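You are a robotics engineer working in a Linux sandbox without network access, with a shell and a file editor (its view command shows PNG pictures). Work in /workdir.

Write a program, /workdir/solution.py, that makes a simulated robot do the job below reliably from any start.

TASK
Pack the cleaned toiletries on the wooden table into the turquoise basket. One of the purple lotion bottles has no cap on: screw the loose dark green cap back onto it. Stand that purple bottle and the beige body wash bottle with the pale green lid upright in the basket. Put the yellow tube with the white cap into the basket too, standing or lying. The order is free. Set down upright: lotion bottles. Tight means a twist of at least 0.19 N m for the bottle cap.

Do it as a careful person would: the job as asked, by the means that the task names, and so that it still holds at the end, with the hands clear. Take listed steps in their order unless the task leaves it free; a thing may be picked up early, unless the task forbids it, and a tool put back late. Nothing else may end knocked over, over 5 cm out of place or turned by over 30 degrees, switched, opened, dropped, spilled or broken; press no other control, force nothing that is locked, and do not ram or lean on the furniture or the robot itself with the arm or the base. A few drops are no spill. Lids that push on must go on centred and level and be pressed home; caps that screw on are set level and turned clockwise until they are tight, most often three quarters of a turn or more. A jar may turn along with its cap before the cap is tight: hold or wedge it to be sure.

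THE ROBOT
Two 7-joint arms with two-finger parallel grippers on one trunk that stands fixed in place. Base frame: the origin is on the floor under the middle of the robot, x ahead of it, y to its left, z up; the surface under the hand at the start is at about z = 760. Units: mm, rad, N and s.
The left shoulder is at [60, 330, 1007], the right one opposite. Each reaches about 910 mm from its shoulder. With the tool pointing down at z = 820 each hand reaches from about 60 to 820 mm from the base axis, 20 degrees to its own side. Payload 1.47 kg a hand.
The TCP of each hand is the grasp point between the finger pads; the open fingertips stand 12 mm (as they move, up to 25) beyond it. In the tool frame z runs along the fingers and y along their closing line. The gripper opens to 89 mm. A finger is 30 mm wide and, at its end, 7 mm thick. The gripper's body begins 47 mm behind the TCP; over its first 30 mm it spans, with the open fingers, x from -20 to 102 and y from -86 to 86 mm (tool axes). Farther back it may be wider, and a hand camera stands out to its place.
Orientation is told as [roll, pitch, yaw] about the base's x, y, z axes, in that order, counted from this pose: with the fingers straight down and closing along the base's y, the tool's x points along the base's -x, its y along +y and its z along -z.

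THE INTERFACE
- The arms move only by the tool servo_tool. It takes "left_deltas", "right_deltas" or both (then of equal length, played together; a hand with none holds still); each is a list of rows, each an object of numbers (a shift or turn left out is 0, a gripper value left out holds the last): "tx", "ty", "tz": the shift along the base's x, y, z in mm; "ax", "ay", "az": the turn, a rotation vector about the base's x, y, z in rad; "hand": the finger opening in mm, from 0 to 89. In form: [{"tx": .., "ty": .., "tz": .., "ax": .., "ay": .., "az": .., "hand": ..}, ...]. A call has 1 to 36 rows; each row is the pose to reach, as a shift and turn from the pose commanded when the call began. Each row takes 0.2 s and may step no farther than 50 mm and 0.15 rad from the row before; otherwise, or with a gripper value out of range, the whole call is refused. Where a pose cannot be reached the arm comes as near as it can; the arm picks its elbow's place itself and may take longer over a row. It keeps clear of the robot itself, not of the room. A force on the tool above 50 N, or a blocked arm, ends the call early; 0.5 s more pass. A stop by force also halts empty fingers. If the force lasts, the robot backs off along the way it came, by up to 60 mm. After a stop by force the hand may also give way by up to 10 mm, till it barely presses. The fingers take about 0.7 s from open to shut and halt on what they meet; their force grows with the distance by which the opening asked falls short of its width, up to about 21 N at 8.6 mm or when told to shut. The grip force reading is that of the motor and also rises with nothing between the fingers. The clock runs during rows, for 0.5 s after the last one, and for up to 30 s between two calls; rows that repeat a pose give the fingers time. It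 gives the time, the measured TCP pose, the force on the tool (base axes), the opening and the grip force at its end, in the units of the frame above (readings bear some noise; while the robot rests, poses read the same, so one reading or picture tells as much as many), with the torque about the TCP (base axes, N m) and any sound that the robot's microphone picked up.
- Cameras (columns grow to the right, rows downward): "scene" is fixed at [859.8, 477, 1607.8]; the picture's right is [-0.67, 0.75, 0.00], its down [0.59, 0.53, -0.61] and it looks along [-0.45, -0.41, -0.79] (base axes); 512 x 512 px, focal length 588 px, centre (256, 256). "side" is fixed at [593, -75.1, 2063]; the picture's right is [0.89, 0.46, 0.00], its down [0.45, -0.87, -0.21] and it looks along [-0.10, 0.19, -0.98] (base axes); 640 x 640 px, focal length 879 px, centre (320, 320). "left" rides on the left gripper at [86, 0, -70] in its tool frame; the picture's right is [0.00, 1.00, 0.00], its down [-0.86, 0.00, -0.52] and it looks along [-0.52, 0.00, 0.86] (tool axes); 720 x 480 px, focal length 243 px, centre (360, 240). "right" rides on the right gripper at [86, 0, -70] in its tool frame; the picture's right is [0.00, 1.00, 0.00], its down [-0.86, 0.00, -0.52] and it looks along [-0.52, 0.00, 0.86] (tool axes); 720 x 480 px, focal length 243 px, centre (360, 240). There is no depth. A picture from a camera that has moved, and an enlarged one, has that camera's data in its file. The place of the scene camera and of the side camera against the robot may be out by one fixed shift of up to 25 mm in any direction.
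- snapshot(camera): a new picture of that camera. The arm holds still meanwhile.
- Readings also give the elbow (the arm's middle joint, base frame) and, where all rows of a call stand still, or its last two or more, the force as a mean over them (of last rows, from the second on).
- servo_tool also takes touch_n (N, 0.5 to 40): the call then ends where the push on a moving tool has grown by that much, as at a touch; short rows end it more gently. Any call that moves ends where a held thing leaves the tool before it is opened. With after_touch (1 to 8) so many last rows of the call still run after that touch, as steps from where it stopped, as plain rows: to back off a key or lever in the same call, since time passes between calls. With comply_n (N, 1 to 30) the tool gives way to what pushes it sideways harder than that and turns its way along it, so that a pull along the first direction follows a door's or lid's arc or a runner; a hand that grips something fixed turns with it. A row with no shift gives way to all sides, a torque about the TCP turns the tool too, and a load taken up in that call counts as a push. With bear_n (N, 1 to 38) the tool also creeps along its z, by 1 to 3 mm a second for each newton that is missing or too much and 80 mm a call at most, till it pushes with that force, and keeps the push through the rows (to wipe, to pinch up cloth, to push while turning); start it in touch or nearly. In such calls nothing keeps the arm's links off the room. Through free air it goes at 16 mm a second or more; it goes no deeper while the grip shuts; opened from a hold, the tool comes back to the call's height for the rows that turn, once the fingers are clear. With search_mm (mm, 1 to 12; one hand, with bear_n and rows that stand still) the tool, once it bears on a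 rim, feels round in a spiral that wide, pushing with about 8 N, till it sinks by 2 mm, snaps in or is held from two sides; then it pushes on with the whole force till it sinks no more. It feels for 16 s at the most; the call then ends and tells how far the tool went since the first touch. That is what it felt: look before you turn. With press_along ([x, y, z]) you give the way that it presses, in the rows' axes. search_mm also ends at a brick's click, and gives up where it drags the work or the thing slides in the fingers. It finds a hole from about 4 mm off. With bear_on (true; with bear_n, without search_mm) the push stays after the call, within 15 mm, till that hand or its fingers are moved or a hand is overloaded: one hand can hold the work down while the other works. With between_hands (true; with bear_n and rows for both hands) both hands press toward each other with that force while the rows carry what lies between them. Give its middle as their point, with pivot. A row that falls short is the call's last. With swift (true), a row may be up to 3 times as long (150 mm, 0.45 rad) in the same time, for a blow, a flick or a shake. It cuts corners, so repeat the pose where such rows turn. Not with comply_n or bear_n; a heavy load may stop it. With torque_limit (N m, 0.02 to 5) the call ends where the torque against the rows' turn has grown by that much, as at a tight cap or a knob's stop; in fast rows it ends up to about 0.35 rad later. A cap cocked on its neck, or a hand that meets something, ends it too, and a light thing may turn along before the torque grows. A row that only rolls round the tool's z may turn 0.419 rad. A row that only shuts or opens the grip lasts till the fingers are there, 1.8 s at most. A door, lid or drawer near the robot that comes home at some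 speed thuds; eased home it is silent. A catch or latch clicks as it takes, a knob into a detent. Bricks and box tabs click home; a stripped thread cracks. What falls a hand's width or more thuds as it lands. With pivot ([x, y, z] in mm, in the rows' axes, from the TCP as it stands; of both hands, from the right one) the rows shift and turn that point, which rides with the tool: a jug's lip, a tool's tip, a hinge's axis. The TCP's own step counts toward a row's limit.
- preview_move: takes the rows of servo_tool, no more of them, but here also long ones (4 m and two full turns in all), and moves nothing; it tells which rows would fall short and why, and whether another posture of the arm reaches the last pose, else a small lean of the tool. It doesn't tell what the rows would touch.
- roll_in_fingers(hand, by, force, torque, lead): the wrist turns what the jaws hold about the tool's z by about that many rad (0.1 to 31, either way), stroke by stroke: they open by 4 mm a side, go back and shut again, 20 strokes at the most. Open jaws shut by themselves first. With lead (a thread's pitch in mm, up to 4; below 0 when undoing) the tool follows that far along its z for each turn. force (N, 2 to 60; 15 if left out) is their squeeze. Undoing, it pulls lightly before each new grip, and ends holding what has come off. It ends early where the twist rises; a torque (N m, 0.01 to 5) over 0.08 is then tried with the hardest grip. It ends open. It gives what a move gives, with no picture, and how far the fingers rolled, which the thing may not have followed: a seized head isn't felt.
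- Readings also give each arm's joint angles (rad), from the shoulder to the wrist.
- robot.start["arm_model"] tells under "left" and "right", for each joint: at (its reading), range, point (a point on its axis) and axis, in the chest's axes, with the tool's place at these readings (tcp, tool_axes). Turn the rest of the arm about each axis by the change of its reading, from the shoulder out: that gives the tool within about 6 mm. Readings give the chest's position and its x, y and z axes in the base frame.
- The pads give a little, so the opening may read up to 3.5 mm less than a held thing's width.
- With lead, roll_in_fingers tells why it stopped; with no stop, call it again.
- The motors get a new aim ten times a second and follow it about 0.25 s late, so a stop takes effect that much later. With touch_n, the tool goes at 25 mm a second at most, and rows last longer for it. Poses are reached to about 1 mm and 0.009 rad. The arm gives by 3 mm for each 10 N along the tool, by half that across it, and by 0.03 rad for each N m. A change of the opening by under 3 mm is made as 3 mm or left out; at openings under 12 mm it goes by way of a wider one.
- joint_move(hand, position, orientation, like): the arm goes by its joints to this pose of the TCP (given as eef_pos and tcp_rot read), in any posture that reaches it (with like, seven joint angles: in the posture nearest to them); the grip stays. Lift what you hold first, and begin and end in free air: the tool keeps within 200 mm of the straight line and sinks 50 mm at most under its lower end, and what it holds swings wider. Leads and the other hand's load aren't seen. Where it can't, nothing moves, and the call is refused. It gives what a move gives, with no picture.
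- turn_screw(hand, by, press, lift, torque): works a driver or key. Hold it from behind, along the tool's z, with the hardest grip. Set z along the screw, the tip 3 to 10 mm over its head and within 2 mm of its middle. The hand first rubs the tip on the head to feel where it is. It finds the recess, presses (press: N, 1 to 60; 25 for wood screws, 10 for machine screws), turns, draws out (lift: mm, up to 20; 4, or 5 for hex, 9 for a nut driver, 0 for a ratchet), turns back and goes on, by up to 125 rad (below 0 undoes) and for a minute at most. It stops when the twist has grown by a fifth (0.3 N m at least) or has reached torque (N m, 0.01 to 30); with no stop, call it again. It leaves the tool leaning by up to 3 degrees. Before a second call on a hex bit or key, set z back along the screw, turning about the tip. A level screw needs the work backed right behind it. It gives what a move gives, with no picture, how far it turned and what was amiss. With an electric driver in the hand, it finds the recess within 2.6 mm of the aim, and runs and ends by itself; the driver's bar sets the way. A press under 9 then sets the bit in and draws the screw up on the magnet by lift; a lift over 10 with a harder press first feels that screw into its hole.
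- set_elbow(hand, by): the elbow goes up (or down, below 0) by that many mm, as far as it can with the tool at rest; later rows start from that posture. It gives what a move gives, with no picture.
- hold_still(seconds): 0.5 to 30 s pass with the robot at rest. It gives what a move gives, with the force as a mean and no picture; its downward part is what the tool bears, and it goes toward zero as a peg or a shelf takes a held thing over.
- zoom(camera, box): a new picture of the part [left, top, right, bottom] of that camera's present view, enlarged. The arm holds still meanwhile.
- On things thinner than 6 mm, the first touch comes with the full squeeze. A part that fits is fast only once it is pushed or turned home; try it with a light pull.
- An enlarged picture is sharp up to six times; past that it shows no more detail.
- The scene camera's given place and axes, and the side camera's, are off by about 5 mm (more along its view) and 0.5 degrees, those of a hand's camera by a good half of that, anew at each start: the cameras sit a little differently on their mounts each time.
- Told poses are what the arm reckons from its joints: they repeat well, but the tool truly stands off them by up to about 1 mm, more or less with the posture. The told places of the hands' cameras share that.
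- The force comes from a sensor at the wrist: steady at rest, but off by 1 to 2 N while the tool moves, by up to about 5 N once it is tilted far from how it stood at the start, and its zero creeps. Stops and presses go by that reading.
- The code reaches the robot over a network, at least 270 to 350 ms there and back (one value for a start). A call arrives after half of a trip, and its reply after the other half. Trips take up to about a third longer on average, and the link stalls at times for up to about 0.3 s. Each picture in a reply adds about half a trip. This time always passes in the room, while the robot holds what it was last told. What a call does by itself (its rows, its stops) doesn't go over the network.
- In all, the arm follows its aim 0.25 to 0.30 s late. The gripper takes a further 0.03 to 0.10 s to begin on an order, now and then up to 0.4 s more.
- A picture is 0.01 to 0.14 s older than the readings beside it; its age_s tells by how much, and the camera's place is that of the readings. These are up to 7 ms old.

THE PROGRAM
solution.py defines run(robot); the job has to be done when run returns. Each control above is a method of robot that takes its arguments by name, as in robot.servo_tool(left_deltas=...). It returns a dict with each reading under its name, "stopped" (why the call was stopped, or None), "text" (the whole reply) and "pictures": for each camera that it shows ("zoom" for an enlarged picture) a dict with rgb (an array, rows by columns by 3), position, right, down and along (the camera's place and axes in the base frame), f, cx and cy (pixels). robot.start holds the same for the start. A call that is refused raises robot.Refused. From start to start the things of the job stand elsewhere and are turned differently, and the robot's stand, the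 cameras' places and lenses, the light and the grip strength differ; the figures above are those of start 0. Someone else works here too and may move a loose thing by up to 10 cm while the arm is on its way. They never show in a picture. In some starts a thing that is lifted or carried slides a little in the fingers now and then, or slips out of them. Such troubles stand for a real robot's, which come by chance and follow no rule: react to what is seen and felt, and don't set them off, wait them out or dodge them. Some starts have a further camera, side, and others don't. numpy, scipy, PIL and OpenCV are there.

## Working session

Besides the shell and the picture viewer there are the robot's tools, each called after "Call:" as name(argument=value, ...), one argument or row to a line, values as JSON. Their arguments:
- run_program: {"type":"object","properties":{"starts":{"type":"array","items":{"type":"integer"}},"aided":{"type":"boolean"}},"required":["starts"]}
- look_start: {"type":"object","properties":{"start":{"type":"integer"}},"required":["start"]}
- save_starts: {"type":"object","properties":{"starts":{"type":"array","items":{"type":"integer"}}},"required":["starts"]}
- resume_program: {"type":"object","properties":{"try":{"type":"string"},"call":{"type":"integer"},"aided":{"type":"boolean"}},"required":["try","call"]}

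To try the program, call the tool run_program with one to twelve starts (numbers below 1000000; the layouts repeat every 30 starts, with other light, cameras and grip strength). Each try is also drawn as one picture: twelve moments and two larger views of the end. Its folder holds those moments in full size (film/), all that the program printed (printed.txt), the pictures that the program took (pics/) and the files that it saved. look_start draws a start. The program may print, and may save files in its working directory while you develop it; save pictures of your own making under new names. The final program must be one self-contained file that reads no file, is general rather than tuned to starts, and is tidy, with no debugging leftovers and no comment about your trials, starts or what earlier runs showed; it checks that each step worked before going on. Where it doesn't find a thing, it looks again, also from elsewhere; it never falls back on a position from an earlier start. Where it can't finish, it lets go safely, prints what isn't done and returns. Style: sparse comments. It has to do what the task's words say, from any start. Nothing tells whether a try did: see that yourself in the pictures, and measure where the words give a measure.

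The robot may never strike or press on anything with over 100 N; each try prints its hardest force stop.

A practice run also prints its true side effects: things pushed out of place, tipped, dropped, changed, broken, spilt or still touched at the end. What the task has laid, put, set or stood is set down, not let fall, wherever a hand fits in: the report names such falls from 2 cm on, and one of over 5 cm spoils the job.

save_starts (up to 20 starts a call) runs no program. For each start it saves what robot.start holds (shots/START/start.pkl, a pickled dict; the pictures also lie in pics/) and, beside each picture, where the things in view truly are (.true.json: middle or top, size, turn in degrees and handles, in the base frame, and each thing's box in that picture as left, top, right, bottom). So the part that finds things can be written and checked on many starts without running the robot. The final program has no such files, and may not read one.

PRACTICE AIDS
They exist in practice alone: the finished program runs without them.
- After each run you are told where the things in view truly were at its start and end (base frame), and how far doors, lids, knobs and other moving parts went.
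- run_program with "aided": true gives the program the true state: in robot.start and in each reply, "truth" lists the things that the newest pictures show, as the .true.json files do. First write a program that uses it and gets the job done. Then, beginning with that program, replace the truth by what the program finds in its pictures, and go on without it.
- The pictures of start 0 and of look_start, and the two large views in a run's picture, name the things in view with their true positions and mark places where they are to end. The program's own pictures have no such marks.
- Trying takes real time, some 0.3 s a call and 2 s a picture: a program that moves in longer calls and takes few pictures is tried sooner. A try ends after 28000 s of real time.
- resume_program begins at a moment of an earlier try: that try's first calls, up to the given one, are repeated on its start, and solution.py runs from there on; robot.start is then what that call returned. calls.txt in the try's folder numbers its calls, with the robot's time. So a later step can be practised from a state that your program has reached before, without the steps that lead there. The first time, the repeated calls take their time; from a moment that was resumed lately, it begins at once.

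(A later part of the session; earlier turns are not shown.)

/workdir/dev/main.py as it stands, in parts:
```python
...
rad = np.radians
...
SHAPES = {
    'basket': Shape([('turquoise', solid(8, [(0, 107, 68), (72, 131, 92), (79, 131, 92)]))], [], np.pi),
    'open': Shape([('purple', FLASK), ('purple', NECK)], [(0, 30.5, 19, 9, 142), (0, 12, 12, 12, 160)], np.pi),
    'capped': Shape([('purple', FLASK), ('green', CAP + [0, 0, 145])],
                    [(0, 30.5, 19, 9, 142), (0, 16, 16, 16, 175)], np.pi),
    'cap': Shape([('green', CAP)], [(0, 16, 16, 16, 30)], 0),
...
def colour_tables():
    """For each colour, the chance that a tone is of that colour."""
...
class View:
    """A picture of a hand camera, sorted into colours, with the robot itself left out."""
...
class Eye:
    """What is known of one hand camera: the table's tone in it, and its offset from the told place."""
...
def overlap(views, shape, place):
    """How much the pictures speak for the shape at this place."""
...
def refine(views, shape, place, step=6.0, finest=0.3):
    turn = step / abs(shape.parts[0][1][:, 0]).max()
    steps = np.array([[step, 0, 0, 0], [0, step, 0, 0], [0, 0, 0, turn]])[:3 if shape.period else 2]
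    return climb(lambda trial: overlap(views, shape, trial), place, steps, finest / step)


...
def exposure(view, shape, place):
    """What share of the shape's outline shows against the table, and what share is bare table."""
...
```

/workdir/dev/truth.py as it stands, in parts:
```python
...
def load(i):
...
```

Call:
run_program(
  starts=[126,129,131,137,139,149,120,121,122,123],
  aided=false,
)

```text
start 126: the program ran to its end; ended at 388 s after 179 calls; force stops 0; side effects: none; picture: runs/019_start126/film.png
truly, at the start (base frame, mm): slim lotion bottle middle [571.0, -206.0, 840.0], turned -29.0 degrees; basket top [769.0, 337.0, 764.0], turned 138.0 degrees; body wash bottle middle [332.0, 246.0, 821.0], turned 4.0 degrees; sun lotion tube middle [893.0, -184.0, 774.0], turned 109.0 degrees; plastic basket middle [769.0, 337.0, 800.0], turned 138.0 degrees; body wash bottle lid middle [332.0, 246.0, 889.0], turned to -0.0 degrees (shut 0.0, open 150.0); bottle cap middle [490.0, -100.0, 775.0], turned -90.0 degrees; wipes pack flap middle [527.0, -353.0, 797.0], turned to -0.0 degrees (shut 0.0, open 176.0); wet wipe middle [528.0, -358.0, 783.0], its own corners [[608.0, -292.0, 783.0], [430.0, -322.0, 783.0], [437.0, -359.0, 784.0], [614.0, -329.0, 784.0]], 66% lying open; wipes pack middle [527.0, -354.0, 778.0], turned -170.0 degrees
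truly, at the end (base frame, mm): slim lotion bottle middle [793.0, 273.0, 843.0], turned -31.0 degrees; basket top [770.0, 337.0, 764.0], turned 138.0 degrees; body wash bottle middle [743.0, 404.0, 824.0], turned 139.0 degrees; sun lotion tube middle [770.0, 337.0, 777.0], turned 76.0 degrees; plastic basket middle [770.0, 337.0, 800.0], turned 138.0 degrees; wipes pack flap middle [527.0, -353.0, 797.0], turned to -0.0 degrees (shut 0.0, open 176.0); wet wipe middle [528.0, -358.0, 783.0], its own corners [[608.0, -292.0, 783.0], [430.0, -322.0, 783.0], [437.0, -359.0, 784.0], [614.0, -329.0, 784.0]], 66% lying open; wipes pack middle [527.0, -354.0, 778.0], turned -170.0 degrees
truly, parts that move: body wash bottle lid turns from 0 (shut) to 150 (open) degrees: -0 at the start, -0 to -0 on the way, -0 at the end; wipes pack flap turns from 0 (shut) to 176 (open) degrees: -0 at the start, -0 to -0 on the way, -0 at the end; shampoo bottle lid turns from 0 (shut) to 150 (open) degrees: -0 at the start, -0 to -0 on the way, -0 at the end; soap pump slides from 0 (shut) to 13 (open) mm: -0 at the start, -0 to -0 on the way, -0 at the end
All is packed, and the cap is tight.

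start 129: the program ran to its end; ended at 421 s after 188 calls; force stops 0; side effects: none; picture: runs/019_start129/film.png
truly, at the start (base frame, mm): slim lotion bottle middle [722.0, -231.0, 840.0], turned 174.0 degrees; basket top [692.0, 266.0, 764.0], turned -67.0 degrees; body wash bottle middle [514.0, -66.0, 821.0], turned 163.0 degrees; sun lotion tube middle [914.0, -165.0, 774.0], turned 144.0 degrees; plastic basket middle [692.0, 266.0, 800.0], turned -67.0 degrees; body wash bottle lid middle [514.0, -66.0, 889.0], turned to -0.0 degrees (shut 0.0, open 150.0); bottle cap middle [590.0, -150.0, 775.0], turned -90.0 degrees; wipes pack flap middle [627.0, -403.0, 797.0], turned to -0.0 degrees (shut 0.0, open 176.0); wet wipe middle [628.0, -408.0, 783.0], its own corners [[708.0, -342.0, 783.0], [530.0, -372.0, 783.0], [537.0, -409.0, 784.0], [714.0, -379.0, 784.0]], 66% lying open; wipes pack middle [627.0, -404.0, 778.0], turned -170.0 degrees
truly, at the end (base frame, mm): slim lotion bottle middle [692.0, 348.0, 843.0], turned -86.0 degrees; basket top [692.0, 266.0, 764.0], turned -67.0 degrees; body wash bottle middle [684.0, 201.0, 824.0], turned 143.0 degrees; sun lotion tube middle [692.0, 266.0, 777.0], turned 54.0 degrees; plastic basket middle [692.0, 266.0, 800.0], turned -67.0 degrees; bottle cap middle [692.0, 348.0, 923.0], turned -90.0 degrees; wipes pack flap middle [627.0, -403.0, 797.0], turned to -0.0 degrees (shut 0.0, open 176.0)
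truly, parts that move: body wash bottle lid turns from 0 (shut) to 150 (open) degrees: -0 at the start, -0 to -0 on the way, -0 at the end; wipes pack flap turns from 0 (shut) to 176 (open) degrees: -0 at the start, -0 to -0 on the way, -0 at the end; shampoo bottle lid turns from 0 (shut) to 150 (open) degrees: -0 at the start, -0 to -0 on the way, -0 at the end
All is packed, and the cap is tight.

start 131: the program ran to its end; ended at 378 s after 170 calls; force stops 0; side effects: none; picture: runs/019_start131/film.png
truly, at the start (base frame, mm): slim lotion bottle middle [710.0, -53.0, 840.0], turned -29.0 degrees; basket top [771.0, 377.0, 764.0], turned 157.0 degrees; body wash bottle middle [462.0, 21.0, 821.0], turned -68.0 degrees; sun lotion tube middle [967.0, 151.0, 774.0], turned 98.0 degrees; plastic basket middle [771.0, 377.0, 800.0], turned 157.0 degrees; body wash bottle lid middle [462.0, 21.0, 889.0], turned to -0.0 degrees (shut 0.0, open 150.0); wipes pack flap middle [627.0, -353.0, 797.0], turned to -0.0 degrees (shut 0.0, open 176.0); wet wipe middle [628.0, -358.0, 783.0], its own corners [[708.0, -292.0, 783.0], [530.0, -322.0, 783.0], [537.0, -359.0, 784.0], [714.0, -329.0, 784.0]], 66% lying open; wipes pack middle [627.0, -353.0, 778.0], turned -170.0 degrees
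truly, at the end (base frame, mm): slim lotion bottle middle [813.0, 326.0, 843.0], turned -4.0 degrees; basket top [771.0, 377.0, 764.0], turned 157.0 degrees; body wash bottle middle [729.0, 432.0, 824.0], turned -34.0 degrees; sun lotion tube middle [770.0, 376.0, 777.0], turned 95.0 degrees; plastic basket middle [771.0, 377.0, 800.0], turned 157.0 degrees; wipes pack flap middle [627.0, -353.0, 797.0], turned to -0.0 degrees (shut 0.0, open 176.0)
truly, parts that move: body wash bottle lid turns from 0 (shut) to 150 (open) degrees: -0 at the start, -0 to -0 on the way, -0 at the end; wipes pack flap turns from 0 (shut) to 176 (open) degrees: -0 at the start, -0 to -0 on the way, -0 at the end; shampoo bottle lid turns from 0 (shut) to 150 (open) degrees: -0 at the start, -0 to -0 on the way, -0 at the end; soap pump slides from 0 (shut) to 13 (open) mm: -0 at the start, -0 to -0 on the way, -0 at the end
All is packed, and the cap is tight.

start 137: the program ran to its end; ended at 433 s after 196 calls; force stops 0; side effects: none; picture: runs/019_start137/film.png
truly, at the start (base frame, mm): slim lotion bottle middle [694.0, -279.0, 840.0], turned -91.0 degrees; basket top [750.0, 167.0, 764.0], turned 136.0 degrees; body wash bottle middle [442.0, -41.0, 821.0], turned 57.0 degrees; sun lotion tube middle [910.0, 18.0, 774.0], turned 146.0 degrees; plastic basket middle [750.0, 167.0, 800.0], turned 136.0 degrees; body wash bottle lid middle [442.0, -41.0, 889.0], turned to -0.0 degrees (shut 0.0, open 150.0); wipes pack flap middle [577.0, -453.0, 797.0], turned to -0.0 degrees (shut 0.0, open 176.0); wet wipe middle [578.0, -458.0, 783.0], its own corners [[658.0, -392.0, 783.0], [480.0, -422.0, 783.0], [487.0, -459.0, 784.0], [664.0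, -429.0, 784.0]], 66% lying open; wipes pack middle [577.0, -454.0, 778.0], turned -170.0 degrees
truly, at the end (base frame, mm): slim lotion bottle middle [689.0, 242.0, 843.0], turned -62.0 degrees; basket top [716.0, 174.0, 764.0], turned 135.0 degrees; body wash bottle middle [737.0, 109.0, 824.0], turned 147.0 degrees; sun lotion tube middle [715.0, 176.0, 777.0], turned 76.0 degrees; plastic basket middle [716.0, 174.0, 800.0], turned 135.0 degrees; wipes pack flap middle [577.0, -453.0, 797.0], turned to -0.0 degrees (shut 0.0, open 176.0); wet wipe middle [578.0, -458.0, 783.0], its own corners [[658.0, -392.0, 783.0], [480.0, -422.0, 783.0], [487.0, -459.0, 784.0], [664.0, -429.0, 784.0]], 66% lying open; wipes pack middle [577.0, -454.0, 778.0], turned -170.0 degrees; bottle cap middle [689.0, 242.0, 923.0], turned -48.0 degrees
truly, parts that move: body wash bottle lid turns from 0 (shut) to 150 (open) degrees: -0 at the start, -0 to -0 on the way, -0 at the end; wipes pack flap turns from 0 (shut) to 176 (open) degrees: -0 at the start, -0 to -0 on the way, -0 at the end; shampoo bottle lid turns from 0 (shut) to 150 (open) degrees: -0 at the start, -0 to -0 on the way, -0 at the end
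All is packed, and the cap is tight.

start 139: the program ran to its end; ended at 448 s after 211 calls; force stops 0; side effects: none; picture: runs/019_start139/film.png
truly, at the start (base frame, mm): slim lotion bottle middle [683.0, -45.0, 840.0], turned -29.0 degrees; basket top [666.0, 188.0, 764.0], turned -150.0 degrees; body wash bottle middle [412.0, -88.0, 821.0], turned -144.0 degrees; sun lotion tube middle [915.0, 114.0, 774.0], turned 43.0 degrees; plastic basket middle [666.0, 188.0, 800.0], turned -150.0 degrees; body wash bottle lid middle [412.0, -88.0, 889.0], turned to -0.0 degrees (shut 0.0, open 150.0); bottle cap middle [540.0, -150.0, 775.0], turned -90.0 degrees; wipes pack flap middle [577.0, -403.0, 797.0], turned to -0.0 degrees (shut 0.0, open 176.0); wet wipe middle [578.0, -408.0, 783.0], its own corners [[658.0, -342.0, 783.0], [480.0, -372.0, 783.0], [487.0, -409.0, 784.0], [664.0, -379.0, 784.0]], 66% lying open; wipes pack middle [577.0, -404.0, 778.0], turned -170.0 degrees
truly, at the end (base frame, mm): slim lotion bottle middle [674.0, 213.0, 843.0], turned 17.0 degrees; basket top [639.0, 157.0, 764.0], turned -151.0 degrees; body wash bottle middle [599.0, 103.0, 824.0], turned -165.0 degrees; sun lotion tube middle [638.0, 158.0, 777.0], turned 90.0 degrees; plastic basket middle [639.0, 157.0, 800.0], turned -151.0 degrees; wipes pack flap middle [577.0, -403.0, 797.0], turned to -0.0 degrees (shut 0.0, open 176.0); wet wipe middle [578.0, -408.0, 783.0], its own corners [[658.0, -342.0, 783.0], [480.0, -372.0, 783.0], [487.0, -409.0, 784.0], [664.0, -379.0, 784.0]], 66% lying open; wipes pack middle [577.0, -404.0, 778.0], turned -170.0 degrees; bottle cap middle [674.0, 213.0, 923.0], turned -39.0 degrees
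truly, parts that move: body wash bottle lid turns from 0 (shut) to 150 (open) degrees: -0 at the start, -0 to -0 on the way, -0 at the end; wipes pack flap turns from 0 (shut) to 176 (open) degrees: -0 at the start, -0 to -0 on the way, -0 at the end; shampoo bottle lid turns from 0 (shut) to 150 (open) degrees: -0 at the start, -0 to -0 on the way, -0 at the end
All is packed, and the cap is tight.

start 149: the program ran to its end; ended at 398 s after 180 calls; force stops 0; side effects: none; picture: runs/019_start149/film.png
truly, at the start (base frame, mm): slim lotion bottle middle [722.0, -22.0, 840.0], turned 3.0 degrees; basket top [698.0, 217.0, 764.0], turned 62.0 degrees; body wash bottle middle [424.0, -62.0, 821.0], turned 116.0 degrees; sun lotion tube middle [913.0, -146.0, 774.0], turned 52.0 degrees; plastic basket middle [698.0, 217.0, 800.0], turned 62.0 degrees; body wash bottle lid middle [424.0, -62.0, 889.0], turned to -0.0 degrees (shut 0.0, open 150.0); bottle cap middle [540.0, -200.0, 775.0], turned -90.0 degrees
truly, at the end (base frame, mm): slim lotion bottle middle [697.0, 148.0, 843.0], turned 42.0 degrees; basket top [698.0, 217.0, 764.0], turned 62.0 degrees; body wash bottle middle [700.0, 281.0, 824.0], turned -147.0 degrees; sun lotion tube middle [699.0, 214.0, 777.0], turned 123.0 degrees; plastic basket middle [698.0, 217.0, 800.0], turned 62.0 degrees; wipes pack flap middle [577.0, -453.0, 797.0], turned to -0.0 degrees (shut 0.0, open 176.0); wet wipe middle [578.0, -458.0, 783.0], its own corners [[658.0, -392.0, 783.0], [480.0, -422.0, 783.0], [487.0, -459.0, 784.0], [664.0, -429.0, 784.0]], 66% lying open; wipes pack middle [577.0, -453.0, 778.0], turned -170.0 degrees
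truly, parts that move: body wash bottle lid turns from 0 (shut) to 150 (open) degrees: -0 at the start, -0 to -0 on the way, -0 at the end; wipes pack flap turns from 0 (shut) to 176 (open) degrees: -0 at the start, -0 to -0 on the way, -0 at the end; shampoo bottle lid turns from 0 (shut) to 150 (open) degrees: -0 at the start, -0 to -0 on the way, -0 at the end; soap pump slides from 0 (shut) to 13 (open) mm: -0 at the start, -0 to -0 on the way, -0 at the end
All is packed, and the cap is tight.

start 120: the program ran to its end; ended at 326 s after 135 calls; force stops 0; side effects: none; picture: runs/019_start120/film.png
truly, at the start (base frame, mm): slim lotion bottle middle [654.0, 1.0, 840.0], turned -61.0 degrees; basket top [606.0, 342.0, 764.0], turned -73.0 degrees; body wash bottle middle [530.0, 90.0, 821.0], turned -55.0 degrees; sun lotion tube middle [652.0, 154.0, 774.0], turned 154.0 degrees; plastic basket middle [606.0, 342.0, 800.0], turned -73.0 degrees; body wash bottle lid middle [530.0, 90.0, 889.0], turned to -0.0 degrees (shut 0.0, open 150.0); wipes pack flap middle [577.0, -353.0, 797.0], turned to -0.0 degrees (shut 0.0, open 176.0); wet wipe middle [578.0, -358.0, 783.0], its own corners [[658.0, -292.0, 783.0], [480.0, -322.0, 783.0], [487.0, -359.0, 784.0], [664.0, -329.0, 784.0]], 66% lying open; wipes pack middle [577.0, -354.0, 778.0], turned -170.0 degrees; tube cap middle [680.0, 209.0, 780.0], turned 154.0 degrees
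truly, at the end (base frame, mm): slim lotion bottle middle [527.0, 418.0, 843.0], turned -59.0 degrees; basket top [527.0, 352.0, 764.0], turned -70.0 degrees; body wash bottle middle [494.0, 334.0, 824.0], turned -67.0 degrees; sun lotion tube middle [549.0, 308.0, 777.0], turned 169.0 degrees; plastic basket middle [527.0, 352.0, 800.0], turned -70.0 degrees; bottle cap middle [527.0, 418.0, 923.0], turned -103.0 degrees; body wash bottle lid middle [494.0, 334.0, 892.0], turned to -0.0 degrees (shut 0.0, open 150.0); wipes pack flap middle [577.0, -353.0, 797.0], turned to -0.0 degrees (shut 0.0, open 176.0); tube cap middle [561.0, 368.0, 783.0], turned 169.0 degrees; wet wipe middle [578.0, -358.0, 783.0], its own corners [[658.0, -292.0, 783.0], [480.0, -322.0, 783.0], [487.0, -359.0, 784.0], [664.0, -329.0, 784.0]], 66% lying open; wipes pack middle [577.0, -354.0, 778.0], turned -170.0 degrees
truly, parts that move: body wash bottle lid turns from 0 (shut) to 150 (open) degrees: -0 at the start, -0 to -0 on the way, -0 at the end; wipes pack flap turns from 0 (shut) to 176 (open) degrees: -0 at the start, -0 to -0 on the way, -0 at the end; shampoo bottle lid turns from 0 (shut) to 150 (open) degrees: -0 at the start, -0 to -0 on the way, -0 at the end
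All is packed, and the cap is tight.

start 121: the program ran to its end; ended at 384 s after 171 calls; force stops 0; side effects: none; picture: runs/019_start121/film.png
truly, at the start (base frame, mm): slim lotion bottle middle [619.0, -48.0, 840.0], turned -3.0 degrees; basket top [659.0, 327.0, 764.0], turned -137.0 degrees; body wash bottle middle [422.0, -117.0, 821.0], turned 86.0 degrees; sun lotion tube middle [815.0, -231.0, 774.0], turned 29.0 degrees; plastic basket middle [659.0, 327.0, 800.0], turned -137.0 degrees; body wash bottle lid middle [422.0, -117.0, 889.0], turned to -0.0 degrees (shut 0.0, open 150.0); bottle cap middle [490.0, -100.0, 775.0], turned -90.0 degrees; wipes pack flap middle [527.0, -353.0, 797.0], turned to -0.0 degrees (shut 0.0, open 176.0); wet wipe middle [528.0, -358.0, 783.0], its own corners [[608.0, -292.0, 783.0], [430.0, -322.0, 783.0], [437.0, -359.0, 784.0], [614.0, -329.0, 784.0]], 66% lying open; wipes pack middle [527.0, -354.0, 778.0], turned -170.0 degrees
truly, at the end (base frame, mm): slim lotion bottle middle [635.0, 262.0, 843.0], turned 23.0 degrees; basket top [659.0, 327.0, 764.0], turned -137.0 degrees; body wash bottle middle [682.0, 388.0, 824.0], turned -172.0 degrees; sun lotion tube middle [659.0, 326.0, 777.0], turned 104.0 degrees; plastic basket middle [659.0, 327.0, 800.0], turned -137.0 degrees; wipes pack flap middle [527.0, -353.0, 797.0], turned to -0.0 degrees (shut 0.0, open 176.0); bottle cap middle [635.0, 262.0, 923.0], turned 171.0 degrees; wet wipe middle [528.0, -358.0, 783.0], its own corners [[608.0, -292.0, 783.0], [430.0, -322.0, 783.0], [437.0, -359.0, 784.0], [614.0, -329.0, 784.0]], 66% lying open; wipes pack middle [527.0, -354.0, 778.0], turned -170.0 degrees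; body wash bottle lid middle [682.0, 388.0, 892.0], turned to -0.0 degrees (shut 0.0, open 150.0)
truly, parts that move: body wash bottle lid turns from 0 (shut) to 150 (open) degrees: -0 at the start, -0 to -0 on the way, -0 at the end; wipes pack flap turns from 0 (shut) to 176 (open) degrees: -0 at the start, -0 to -0 on the way, -0 at the end; shampoo bottle lid turns from 0 (shut) to 150 (open) degrees: -0 at the start, -0 to -0 on the way, -0 at the end
All is packed, and the cap is tight.

start 122: the program ran to its end; ended at 380 s after 164 calls; force stops 0; side effects: none; picture: runs/019_start122/film.png
truly, at the start (base frame, mm): slim lotion bottle middle [738.0, -123.0, 840.0], turned 176.0 degrees; basket top [811.0, 278.0, 764.0], turned 110.0 degrees; body wash bottle middle [443.0, 170.0, 821.0], turned -53.0 degrees; sun lotion tube middle [750.0, -287.0, 774.0], turned -22.0 degrees; plastic basket middle [811.0, 278.0, 800.0], turned 110.0 degrees; body wash bottle lid middle [443.0, 170.0, 889.0], turned to -0.0 degrees (shut 0.0, open 150.0); wipes pack flap middle [577.0, -403.0, 797.0], turned to -0.0 degrees (shut 0.0, open 176.0); wet wipe middle [578.0, -408.0, 783.0], its own corners [[658.0, -342.0, 783.0], [480.0, -372.0, 783.0], [487.0, -409.0, 784.0], [664.0, -379.0, 784.0]], 66% lying open; wipes pack middle [577.0, -404.0, 778.0], turned -170.0 degrees
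truly, at the end (base frame, mm): slim lotion bottle middle [814.0, 215.0, 843.0], turned -29.0 degrees; basket top [811.0, 278.0, 764.0], turned 110.0 degrees; body wash bottle middle [806.0, 347.0, 824.0], turned -6.0 degrees; sun lotion tube middle [803.0, 282.0, 777.0], turned 66.0 degrees; plastic basket middle [811.0, 278.0, 800.0], turned 110.0 degrees; wipes pack flap middle [577.0, -403.0, 797.0], turned to -0.0 degrees (shut 0.0, open 176.0); wet wipe middle [578.0, -408.0, 783.0], its own corners [[658.0, -342.0, 783.0], [480.0, -372.0, 783.0], [487.0, -409.0, 784.0], [664.0, -379.0, 784.0]], 66% lying open; wipes pack middle [577.0, -404.0, 778.0], turned -170.0 degrees
truly, parts that move: body wash bottle lid turns from 0 (shut) to 150 (open) degrees: -0 at the start, -0 to -0 on the way, -0 at the end; wipes pack flap turns from 0 (shut) to 176 (open) degrees: -0 at the start, -0 to -0 on the way, -0 at the end; shampoo bottle lid turns from 0 (shut) to 150 (open) degrees: -0 at the start, -0 to -0 on the way, -0 at the end; soap pump slides from 0 (shut) to 13 (open) mm: -0 at the start, -0 to -0 on the way, -0 at the end
All is packed, and the cap is tight.

start 123: the program ran to its end; ended at 364 s after 166 calls; force stops 0; side effects: none; picture: runs/019_start123/film.png
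truly, at the start (base frame, mm): slim lotion bottle middle [665.0, 17.0, 840.0], turned 39.0 degrees; basket top [761.0, 240.0, 764.0], turned -117.0 degrees; body wash bottle middle [441.0, -5.0, 821.0], turned 151.0 degrees; sun lotion tube middle [757.0, -51.0, 774.0], turned -7.0 degrees; plastic basket middle [761.0, 240.0, 800.0], turned -117.0 degrees; body wash bottle lid middle [441.0, -5.0, 889.0], turned to -0.0 degrees (shut 0.0, open 150.0); bottle cap middle [540.0, -100.0, 775.0], turned -90.0 degrees; wipes pack flap middle [577.0, -353.0, 797.0], turned to -0.0 degrees (shut 0.0, open 176.0); wet wipe middle [578.0, -358.0, 783.0], its own corners [[658.0, -292.0, 783.0], [480.0, -322.0, 783.0], [487.0, -359.0, 784.0], [664.0, -329.0, 784.0]], 66% lying open; wipes pack middle [577.0, -354.0, 778.0], turned -170.0 degrees
truly, at the end (base frame, mm): slim lotion bottle middle [761.0, 306.0, 843.0], turned -135.0 degrees; basket top [761.0, 240.0, 764.0], turned -117.0 degrees; body wash bottle middle [761.0, 177.0, 824.0], turned -148.0 degrees; sun lotion tube middle [773.0, 248.0, 777.0], turned 122.0 degrees; plastic basket middle [761.0, 240.0, 800.0], turned -117.0 degrees; wipes pack flap middle [577.0, -353.0, 797.0], turned to -0.0 degrees (shut 0.0, open 176.0); wet wipe middle [578.0, -358.0, 783.0], its own corners [[658.0, -292.0, 783.0], [480.0, -322.0, 783.0], [487.0, -359.0, 784.0], [664.0, -329.0, 784.0]], 66% lying open; wipes pack middle [577.0, -354.0, 778.0], turned -170.0 degrees
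truly, parts that move: body wash bottle lid turns from 0 (shut) to 150 (open) degrees: -0 at the start, -0 to -0 on the way, -0 at the end; wipes pack flap turns from 0 (shut) to 176 (open) degrees: -0 at the start, -0 to -0 on the way, -0 at the end; shampoo bottle lid turns from 0 (shut) to 150 (open) degrees: -0 at the start, -0 to -0 on the way, -0 at the end; soap pump slides from 0 (shut) to 13 (open) mm: -0 at the start, -0 to -0 on the way, -0 at the end
All is packed, and the cap is tight.
```

View /workdir/runs/019_start120/film.png

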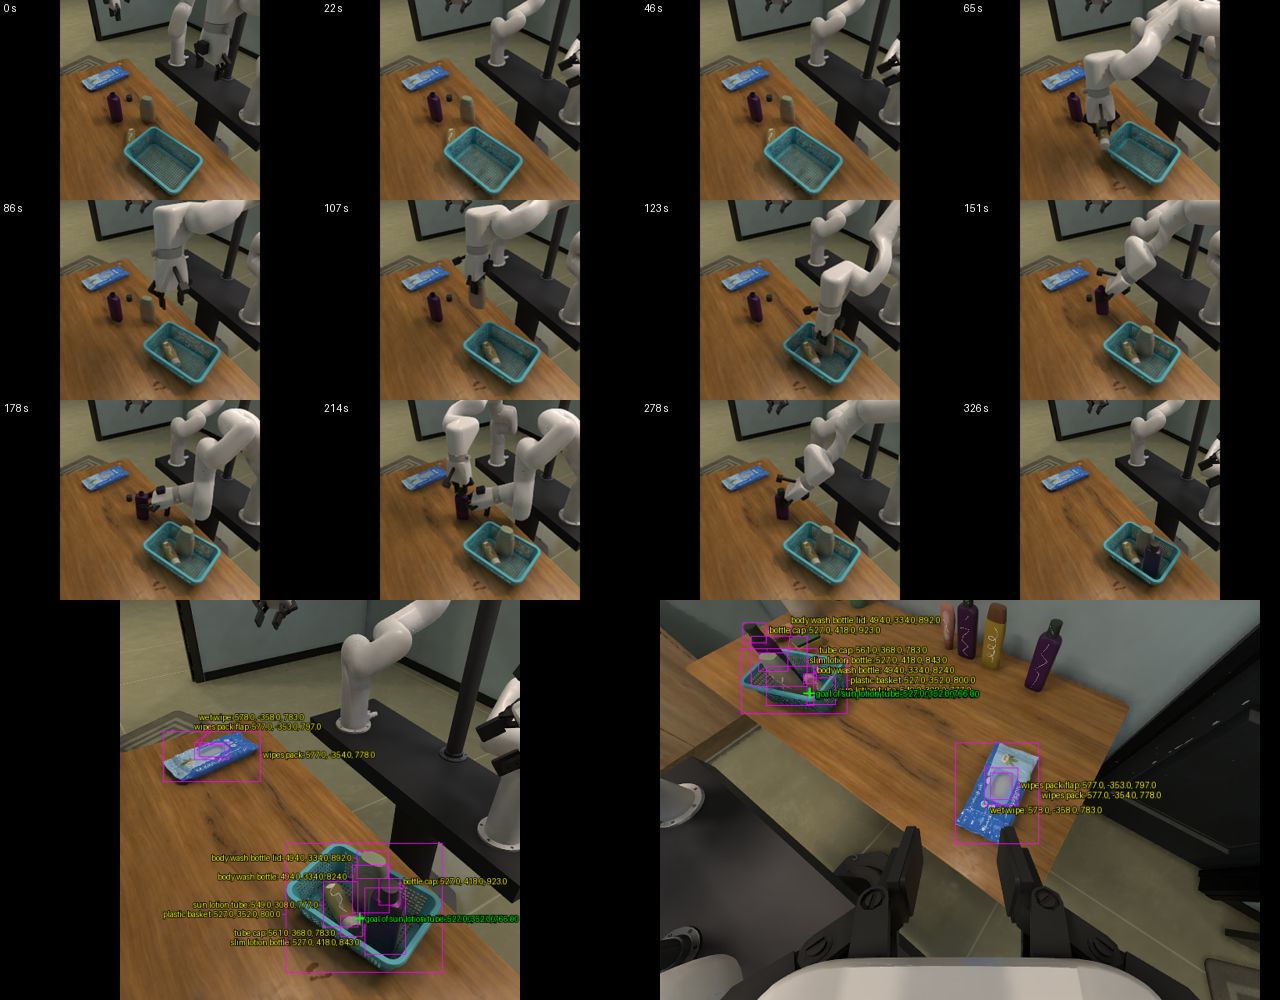

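```bash
cd /workdir && ls runs/019_start120 runs/019_start120/film; ls runs/019_start120/pics | wc -l; cat runs/019_start120/printed.txt; cut -c1-150 runs/019_start120/calls.txt | sed -n 1,140p | awk '{print substr($0,1,90)}' | paste - - | column -t -s$'\t' | head -75; grep -h roll_in runs/019_start*/calls.txt | cut -c1-300
```

```text
runs/019_start120:
calls.txt
film
film.png
pics
printed.txt
solution.py

runs/019_start120/film:
00_0s.png
01_22s.png
02_46s.png
03_65s.png
04_86s.png
05_107s.png
06_123s.png
07_151s.png
08_178s.png
09_214s.png
10_278s.png
11_326s.png
98
All is packed, and the cap is tight.
98 250.1 s roll_in_fingers
133 305.8 s roll_in_fingers
129 308.1 s roll_in_fingers
127 291.9 s roll_in_fingers
138 310.7 s roll_in_fingers
151 347.2 s roll_in_fingers
133 301.5 s roll_in_fingers
161 361.9 s roll_in_fingers
176 375.8 s roll_in_fingers
144 319.7 s roll_in_fingersbash: column: command not found
```

```bash
cd /workdir && sed -n 18,52p runs/019_start120/calls.txt | paste - - - ; ls runs/019_start120/pics | grep png | head -30 | paste - - - - - -; python - <<'E'
import glob,json,cv2,numpy as np
fs=sorted(glob.glob('runs/019_start120/pics/*.png'))
for f in fs[:22]:
    try:
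        j=json.load(open(f[:-4]+'.json')); print(f.split('/')[-1], np.round(j['position']))
    except Exception as e: print(f,e)
E
```

```text
18 53.4 s servo_tool	19 53.9 s snapshot	20 57.4 s servo_tool
21 57.8 s snapshot	22 59.8 s servo_tool	23 62.7 s servo_tool
24 64.8 s servo_tool	25 65.2 s snapshot	26 67.7 s servo_tool
27 70.0 s servo_tool	28 70.3 s snapshot	29 72.0 s servo_tool
30 72.4 s snapshot	31 76.2 s servo_tool	32 79.6 s servo_tool
33 81.2 s servo_tool	34 86.5 s servo_tool	35 86.8 s snapshot
36 89.1 s servo_tool	37 92.5 s joint_move	38 92.9 s snapshot
39 94.9 s servo_tool	40 95.2 s snapshot	41 100.2 s servo_tool
42 100.5 s snapshot	43 102.3 s servo_tool	44 104.1 s servo_tool
45 107.0 s servo_tool	46 107.3 s snapshot	47 109.5 s servo_tool
48 109.9 s snapshot	49 112.1 s servo_tool	50 112.5 s snapshot
51 114.3 s servo_tool	52 114.7 s snapshot	
000_left.png	000_right.png	000_scene.png	000_side.png	005_left.png	008_left.png
011_left.png	013_right.png	016_right.png	019_right.png	023_left.png	026_left.png
028_left.png	034_left.png	038_left.png	040_left.png	047_left.png	051_left.png
053_left.png	056_left.png	061_left.png	063_left.png	065_left.png	068_left.png
074_left.png	078_left.png	080_left.png	083_left.png	087_left.png	090_left.png
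000_left.png [ 284.  276. 1160.]
000_right.png [ 312. -545. 1133.]
000_scene.png [ 846.  711. 1487.]
000_side.png [ 721.  -21. 1906.]
005_left.png [ 744.  166. 1183.]
008_left.png [ 495.  215. 1150.]
011_left.png [ 324.  404. 1241.]
013_right.png [ 745. -164. 1183.]
016_right.png [ 495. -214. 1150.]
019_right.png [ 324. -404. 1241.]
023_left.png [ 682.  215. 1133.]
026_left.png [681. 214. 934.]
028_left.png [681. 214. 876.]
034_left.png [658. 305. 988.]
038_left.png [580. 360. 983.]
040_left.png [562. 372. 962.]
047_left.png [ 561.  373. 1136.]
051_left.png [ 575.   19. 1114.]
053_left.png [ 574.   19. 1031.]
056_left.png [574.  19. 937.]
061_left.png [ 556.   88. 1082.]
063_left.png [ 541.  157. 1083.]
```

```bash
cd /workdir && python - <<'E'
import cv2,numpy as np
d='runs/019_start120/pics/'
ims=[]
for n in ['008_left','023_left','026_left','028_left','034_left','038_left']:
    im=cv2.resize(cv2.imread(d+n+'.png'),(480,320)); cv2.putText(im,n,(5,18),0,0.6,(255,255,255),2); ims.append(im)
cv2.imwrite('view/m120.png',np.vstack([np.hstack(ims[:3]),np.hstack(ims[3:])]))
E
```

```text
(no output)
```

View /workdir/view/m120.png

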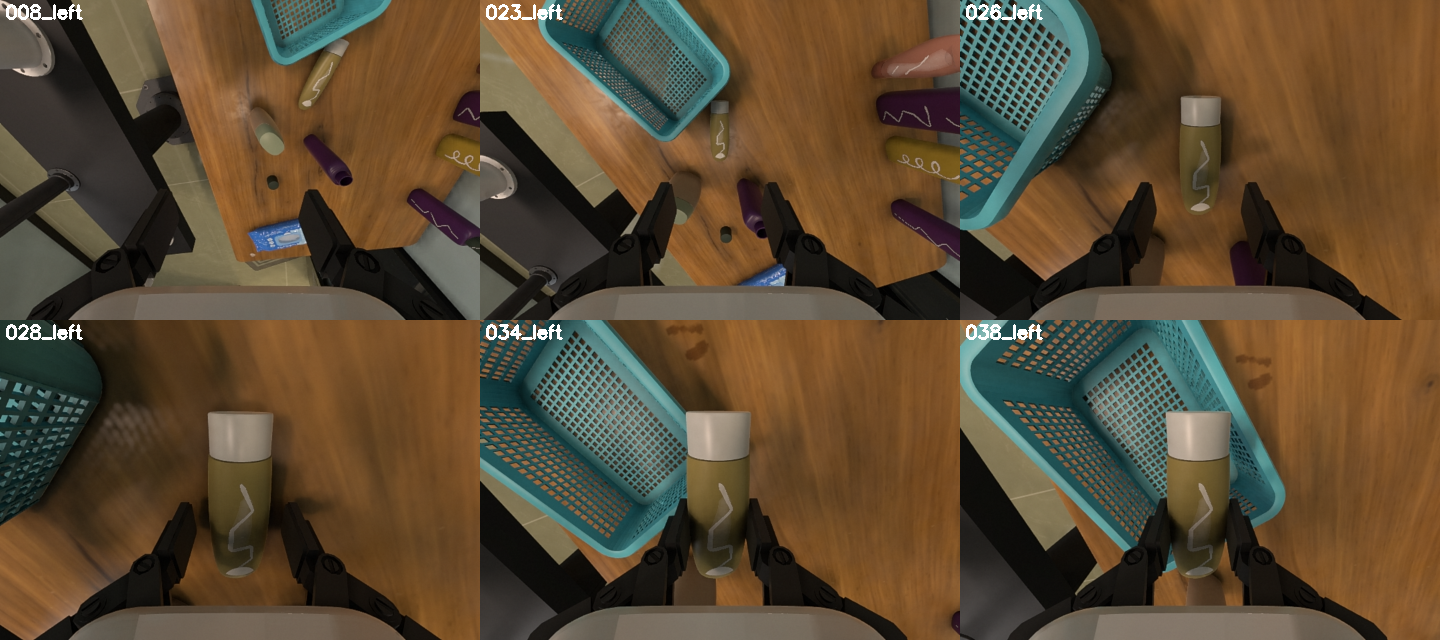

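```bash
cd /workdir && cat > /tmp/fit120.py <<'E'
import sys,json,cv2,numpy as np
sys.path.insert(0,'/workdir/dev')
from main import *
eye=Eye(colour_tables())
d='/workdir/runs/019_start120/pics/'
old=np.array([606,342,760,rad(-73)]); new=np.array([527,352,760,rad(-70)])
for n in ['005_left','008_left','023_left','026_left','028_left','034_left','038_left','040_left']:
    j=json.load(open(d+n+'.json')); j['rgb']=cv2.imread(d+n+'.png')[...,::-1].copy()
    v=View(j,eye,np.zeros(5))
    S=SHAPES['basket']
    best=max((refine([v],S,p,12) for p in (old,new)),key=lambda p:overlap([v],S,p))
    print(n,'cam',np.round(j['position']),'old %.0f new %.0f'%(overlap([v],S,old)/1e3,overlap([v],S,new)/1e3),'fit',np.round(best[:2]),round(np.degrees(best[3])), 'expo old',np.round(exposure(v,S,old),2))
E
python /tmp/fit120.py; sed -n 12,32p runs/019_start120/calls.txt | paste - - -
```

```text
005_left cam [ 744.  166. 1183.] old 5003 new 3258 fit [606. 341.] -73 expo old [0.96 0.  ]
008_left cam [ 495.  215. 1150.] old 5169 new -548 fit [604. 340.] -73 expo old [0.08 0.  ]
023_left cam [ 682.  215. 1133.] old 14449 new 1864 fit [605. 342.] -73 expo old [0.74 0.  ]
026_left cam [681. 214. 934.] old 1938 new 13214 fit [526. 354.] -69 expo old [0.03 0.36]
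028_left cam [681. 214. 876.] old 0 new 0 fit [606. 342.] -73 expo old [0. 0.]
034_left cam [658. 305. 988.] old 3571 new 18323 fit [525. 355.] -70 expo old [0.57 0.29]
038_left cam [580. 360. 983.] old -1782 new 17966 fit [525. 352.] -70 expo old [0.7 0.4]
040_left cam [562. 372. 962.] old -1898 new 19583 fit [525. 353.] -70 expo old [0.68 0.4 ]
12 30.1 s snapshot	13 35.0 s joint_move	14 35.4 s snapshot
15 45.5 s servo_tool	16 49.8 s joint_move	17 50.2 s snapshot
18 53.4 s servo_tool	19 53.9 s snapshot	20 57.4 s servo_tool
21 57.8 s snapshot	22 59.8 s servo_tool	23 62.7 s servo_tool
24 64.8 s servo_tool	25 65.2 s snapshot	26 67.7 s servo_tool
27 70.0 s servo_tool	28 70.3 s snapshot	29 72.0 s servo_tool
30 72.4 s snapshot	31 76.2 s servo_tool	32 79.6 s servo_tool
```

```bash
cd /workdir && cat > dev/ends.py <<'E'
import sys,glob,cv2,numpy as np
run=sys.argv[1]; ims=[]
for d in sorted(glob.glob(f'/workdir/runs/{run}_start*')):
    fs=sorted(f for f in glob.glob(d+'/pics/*.png'))
    im=cv2.imread(fs[-1])[40:400,180:540].copy()
    cv2.putText(im,d.split('start')[-1],(5,22),0,0.8,(255,255,255),2); ims.append(cv2.resize(im,(320,320)))
while len(ims)%5: ims.append(np.zeros_like(ims[0]))
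cv2.imwrite('/workdir/view/ends.png',np.vstack([np.hstack(ims[k:k+5]) for k in range(0,len(ims),5)]))
E
python dev/ends.py 019
```

```text
(no output)
```

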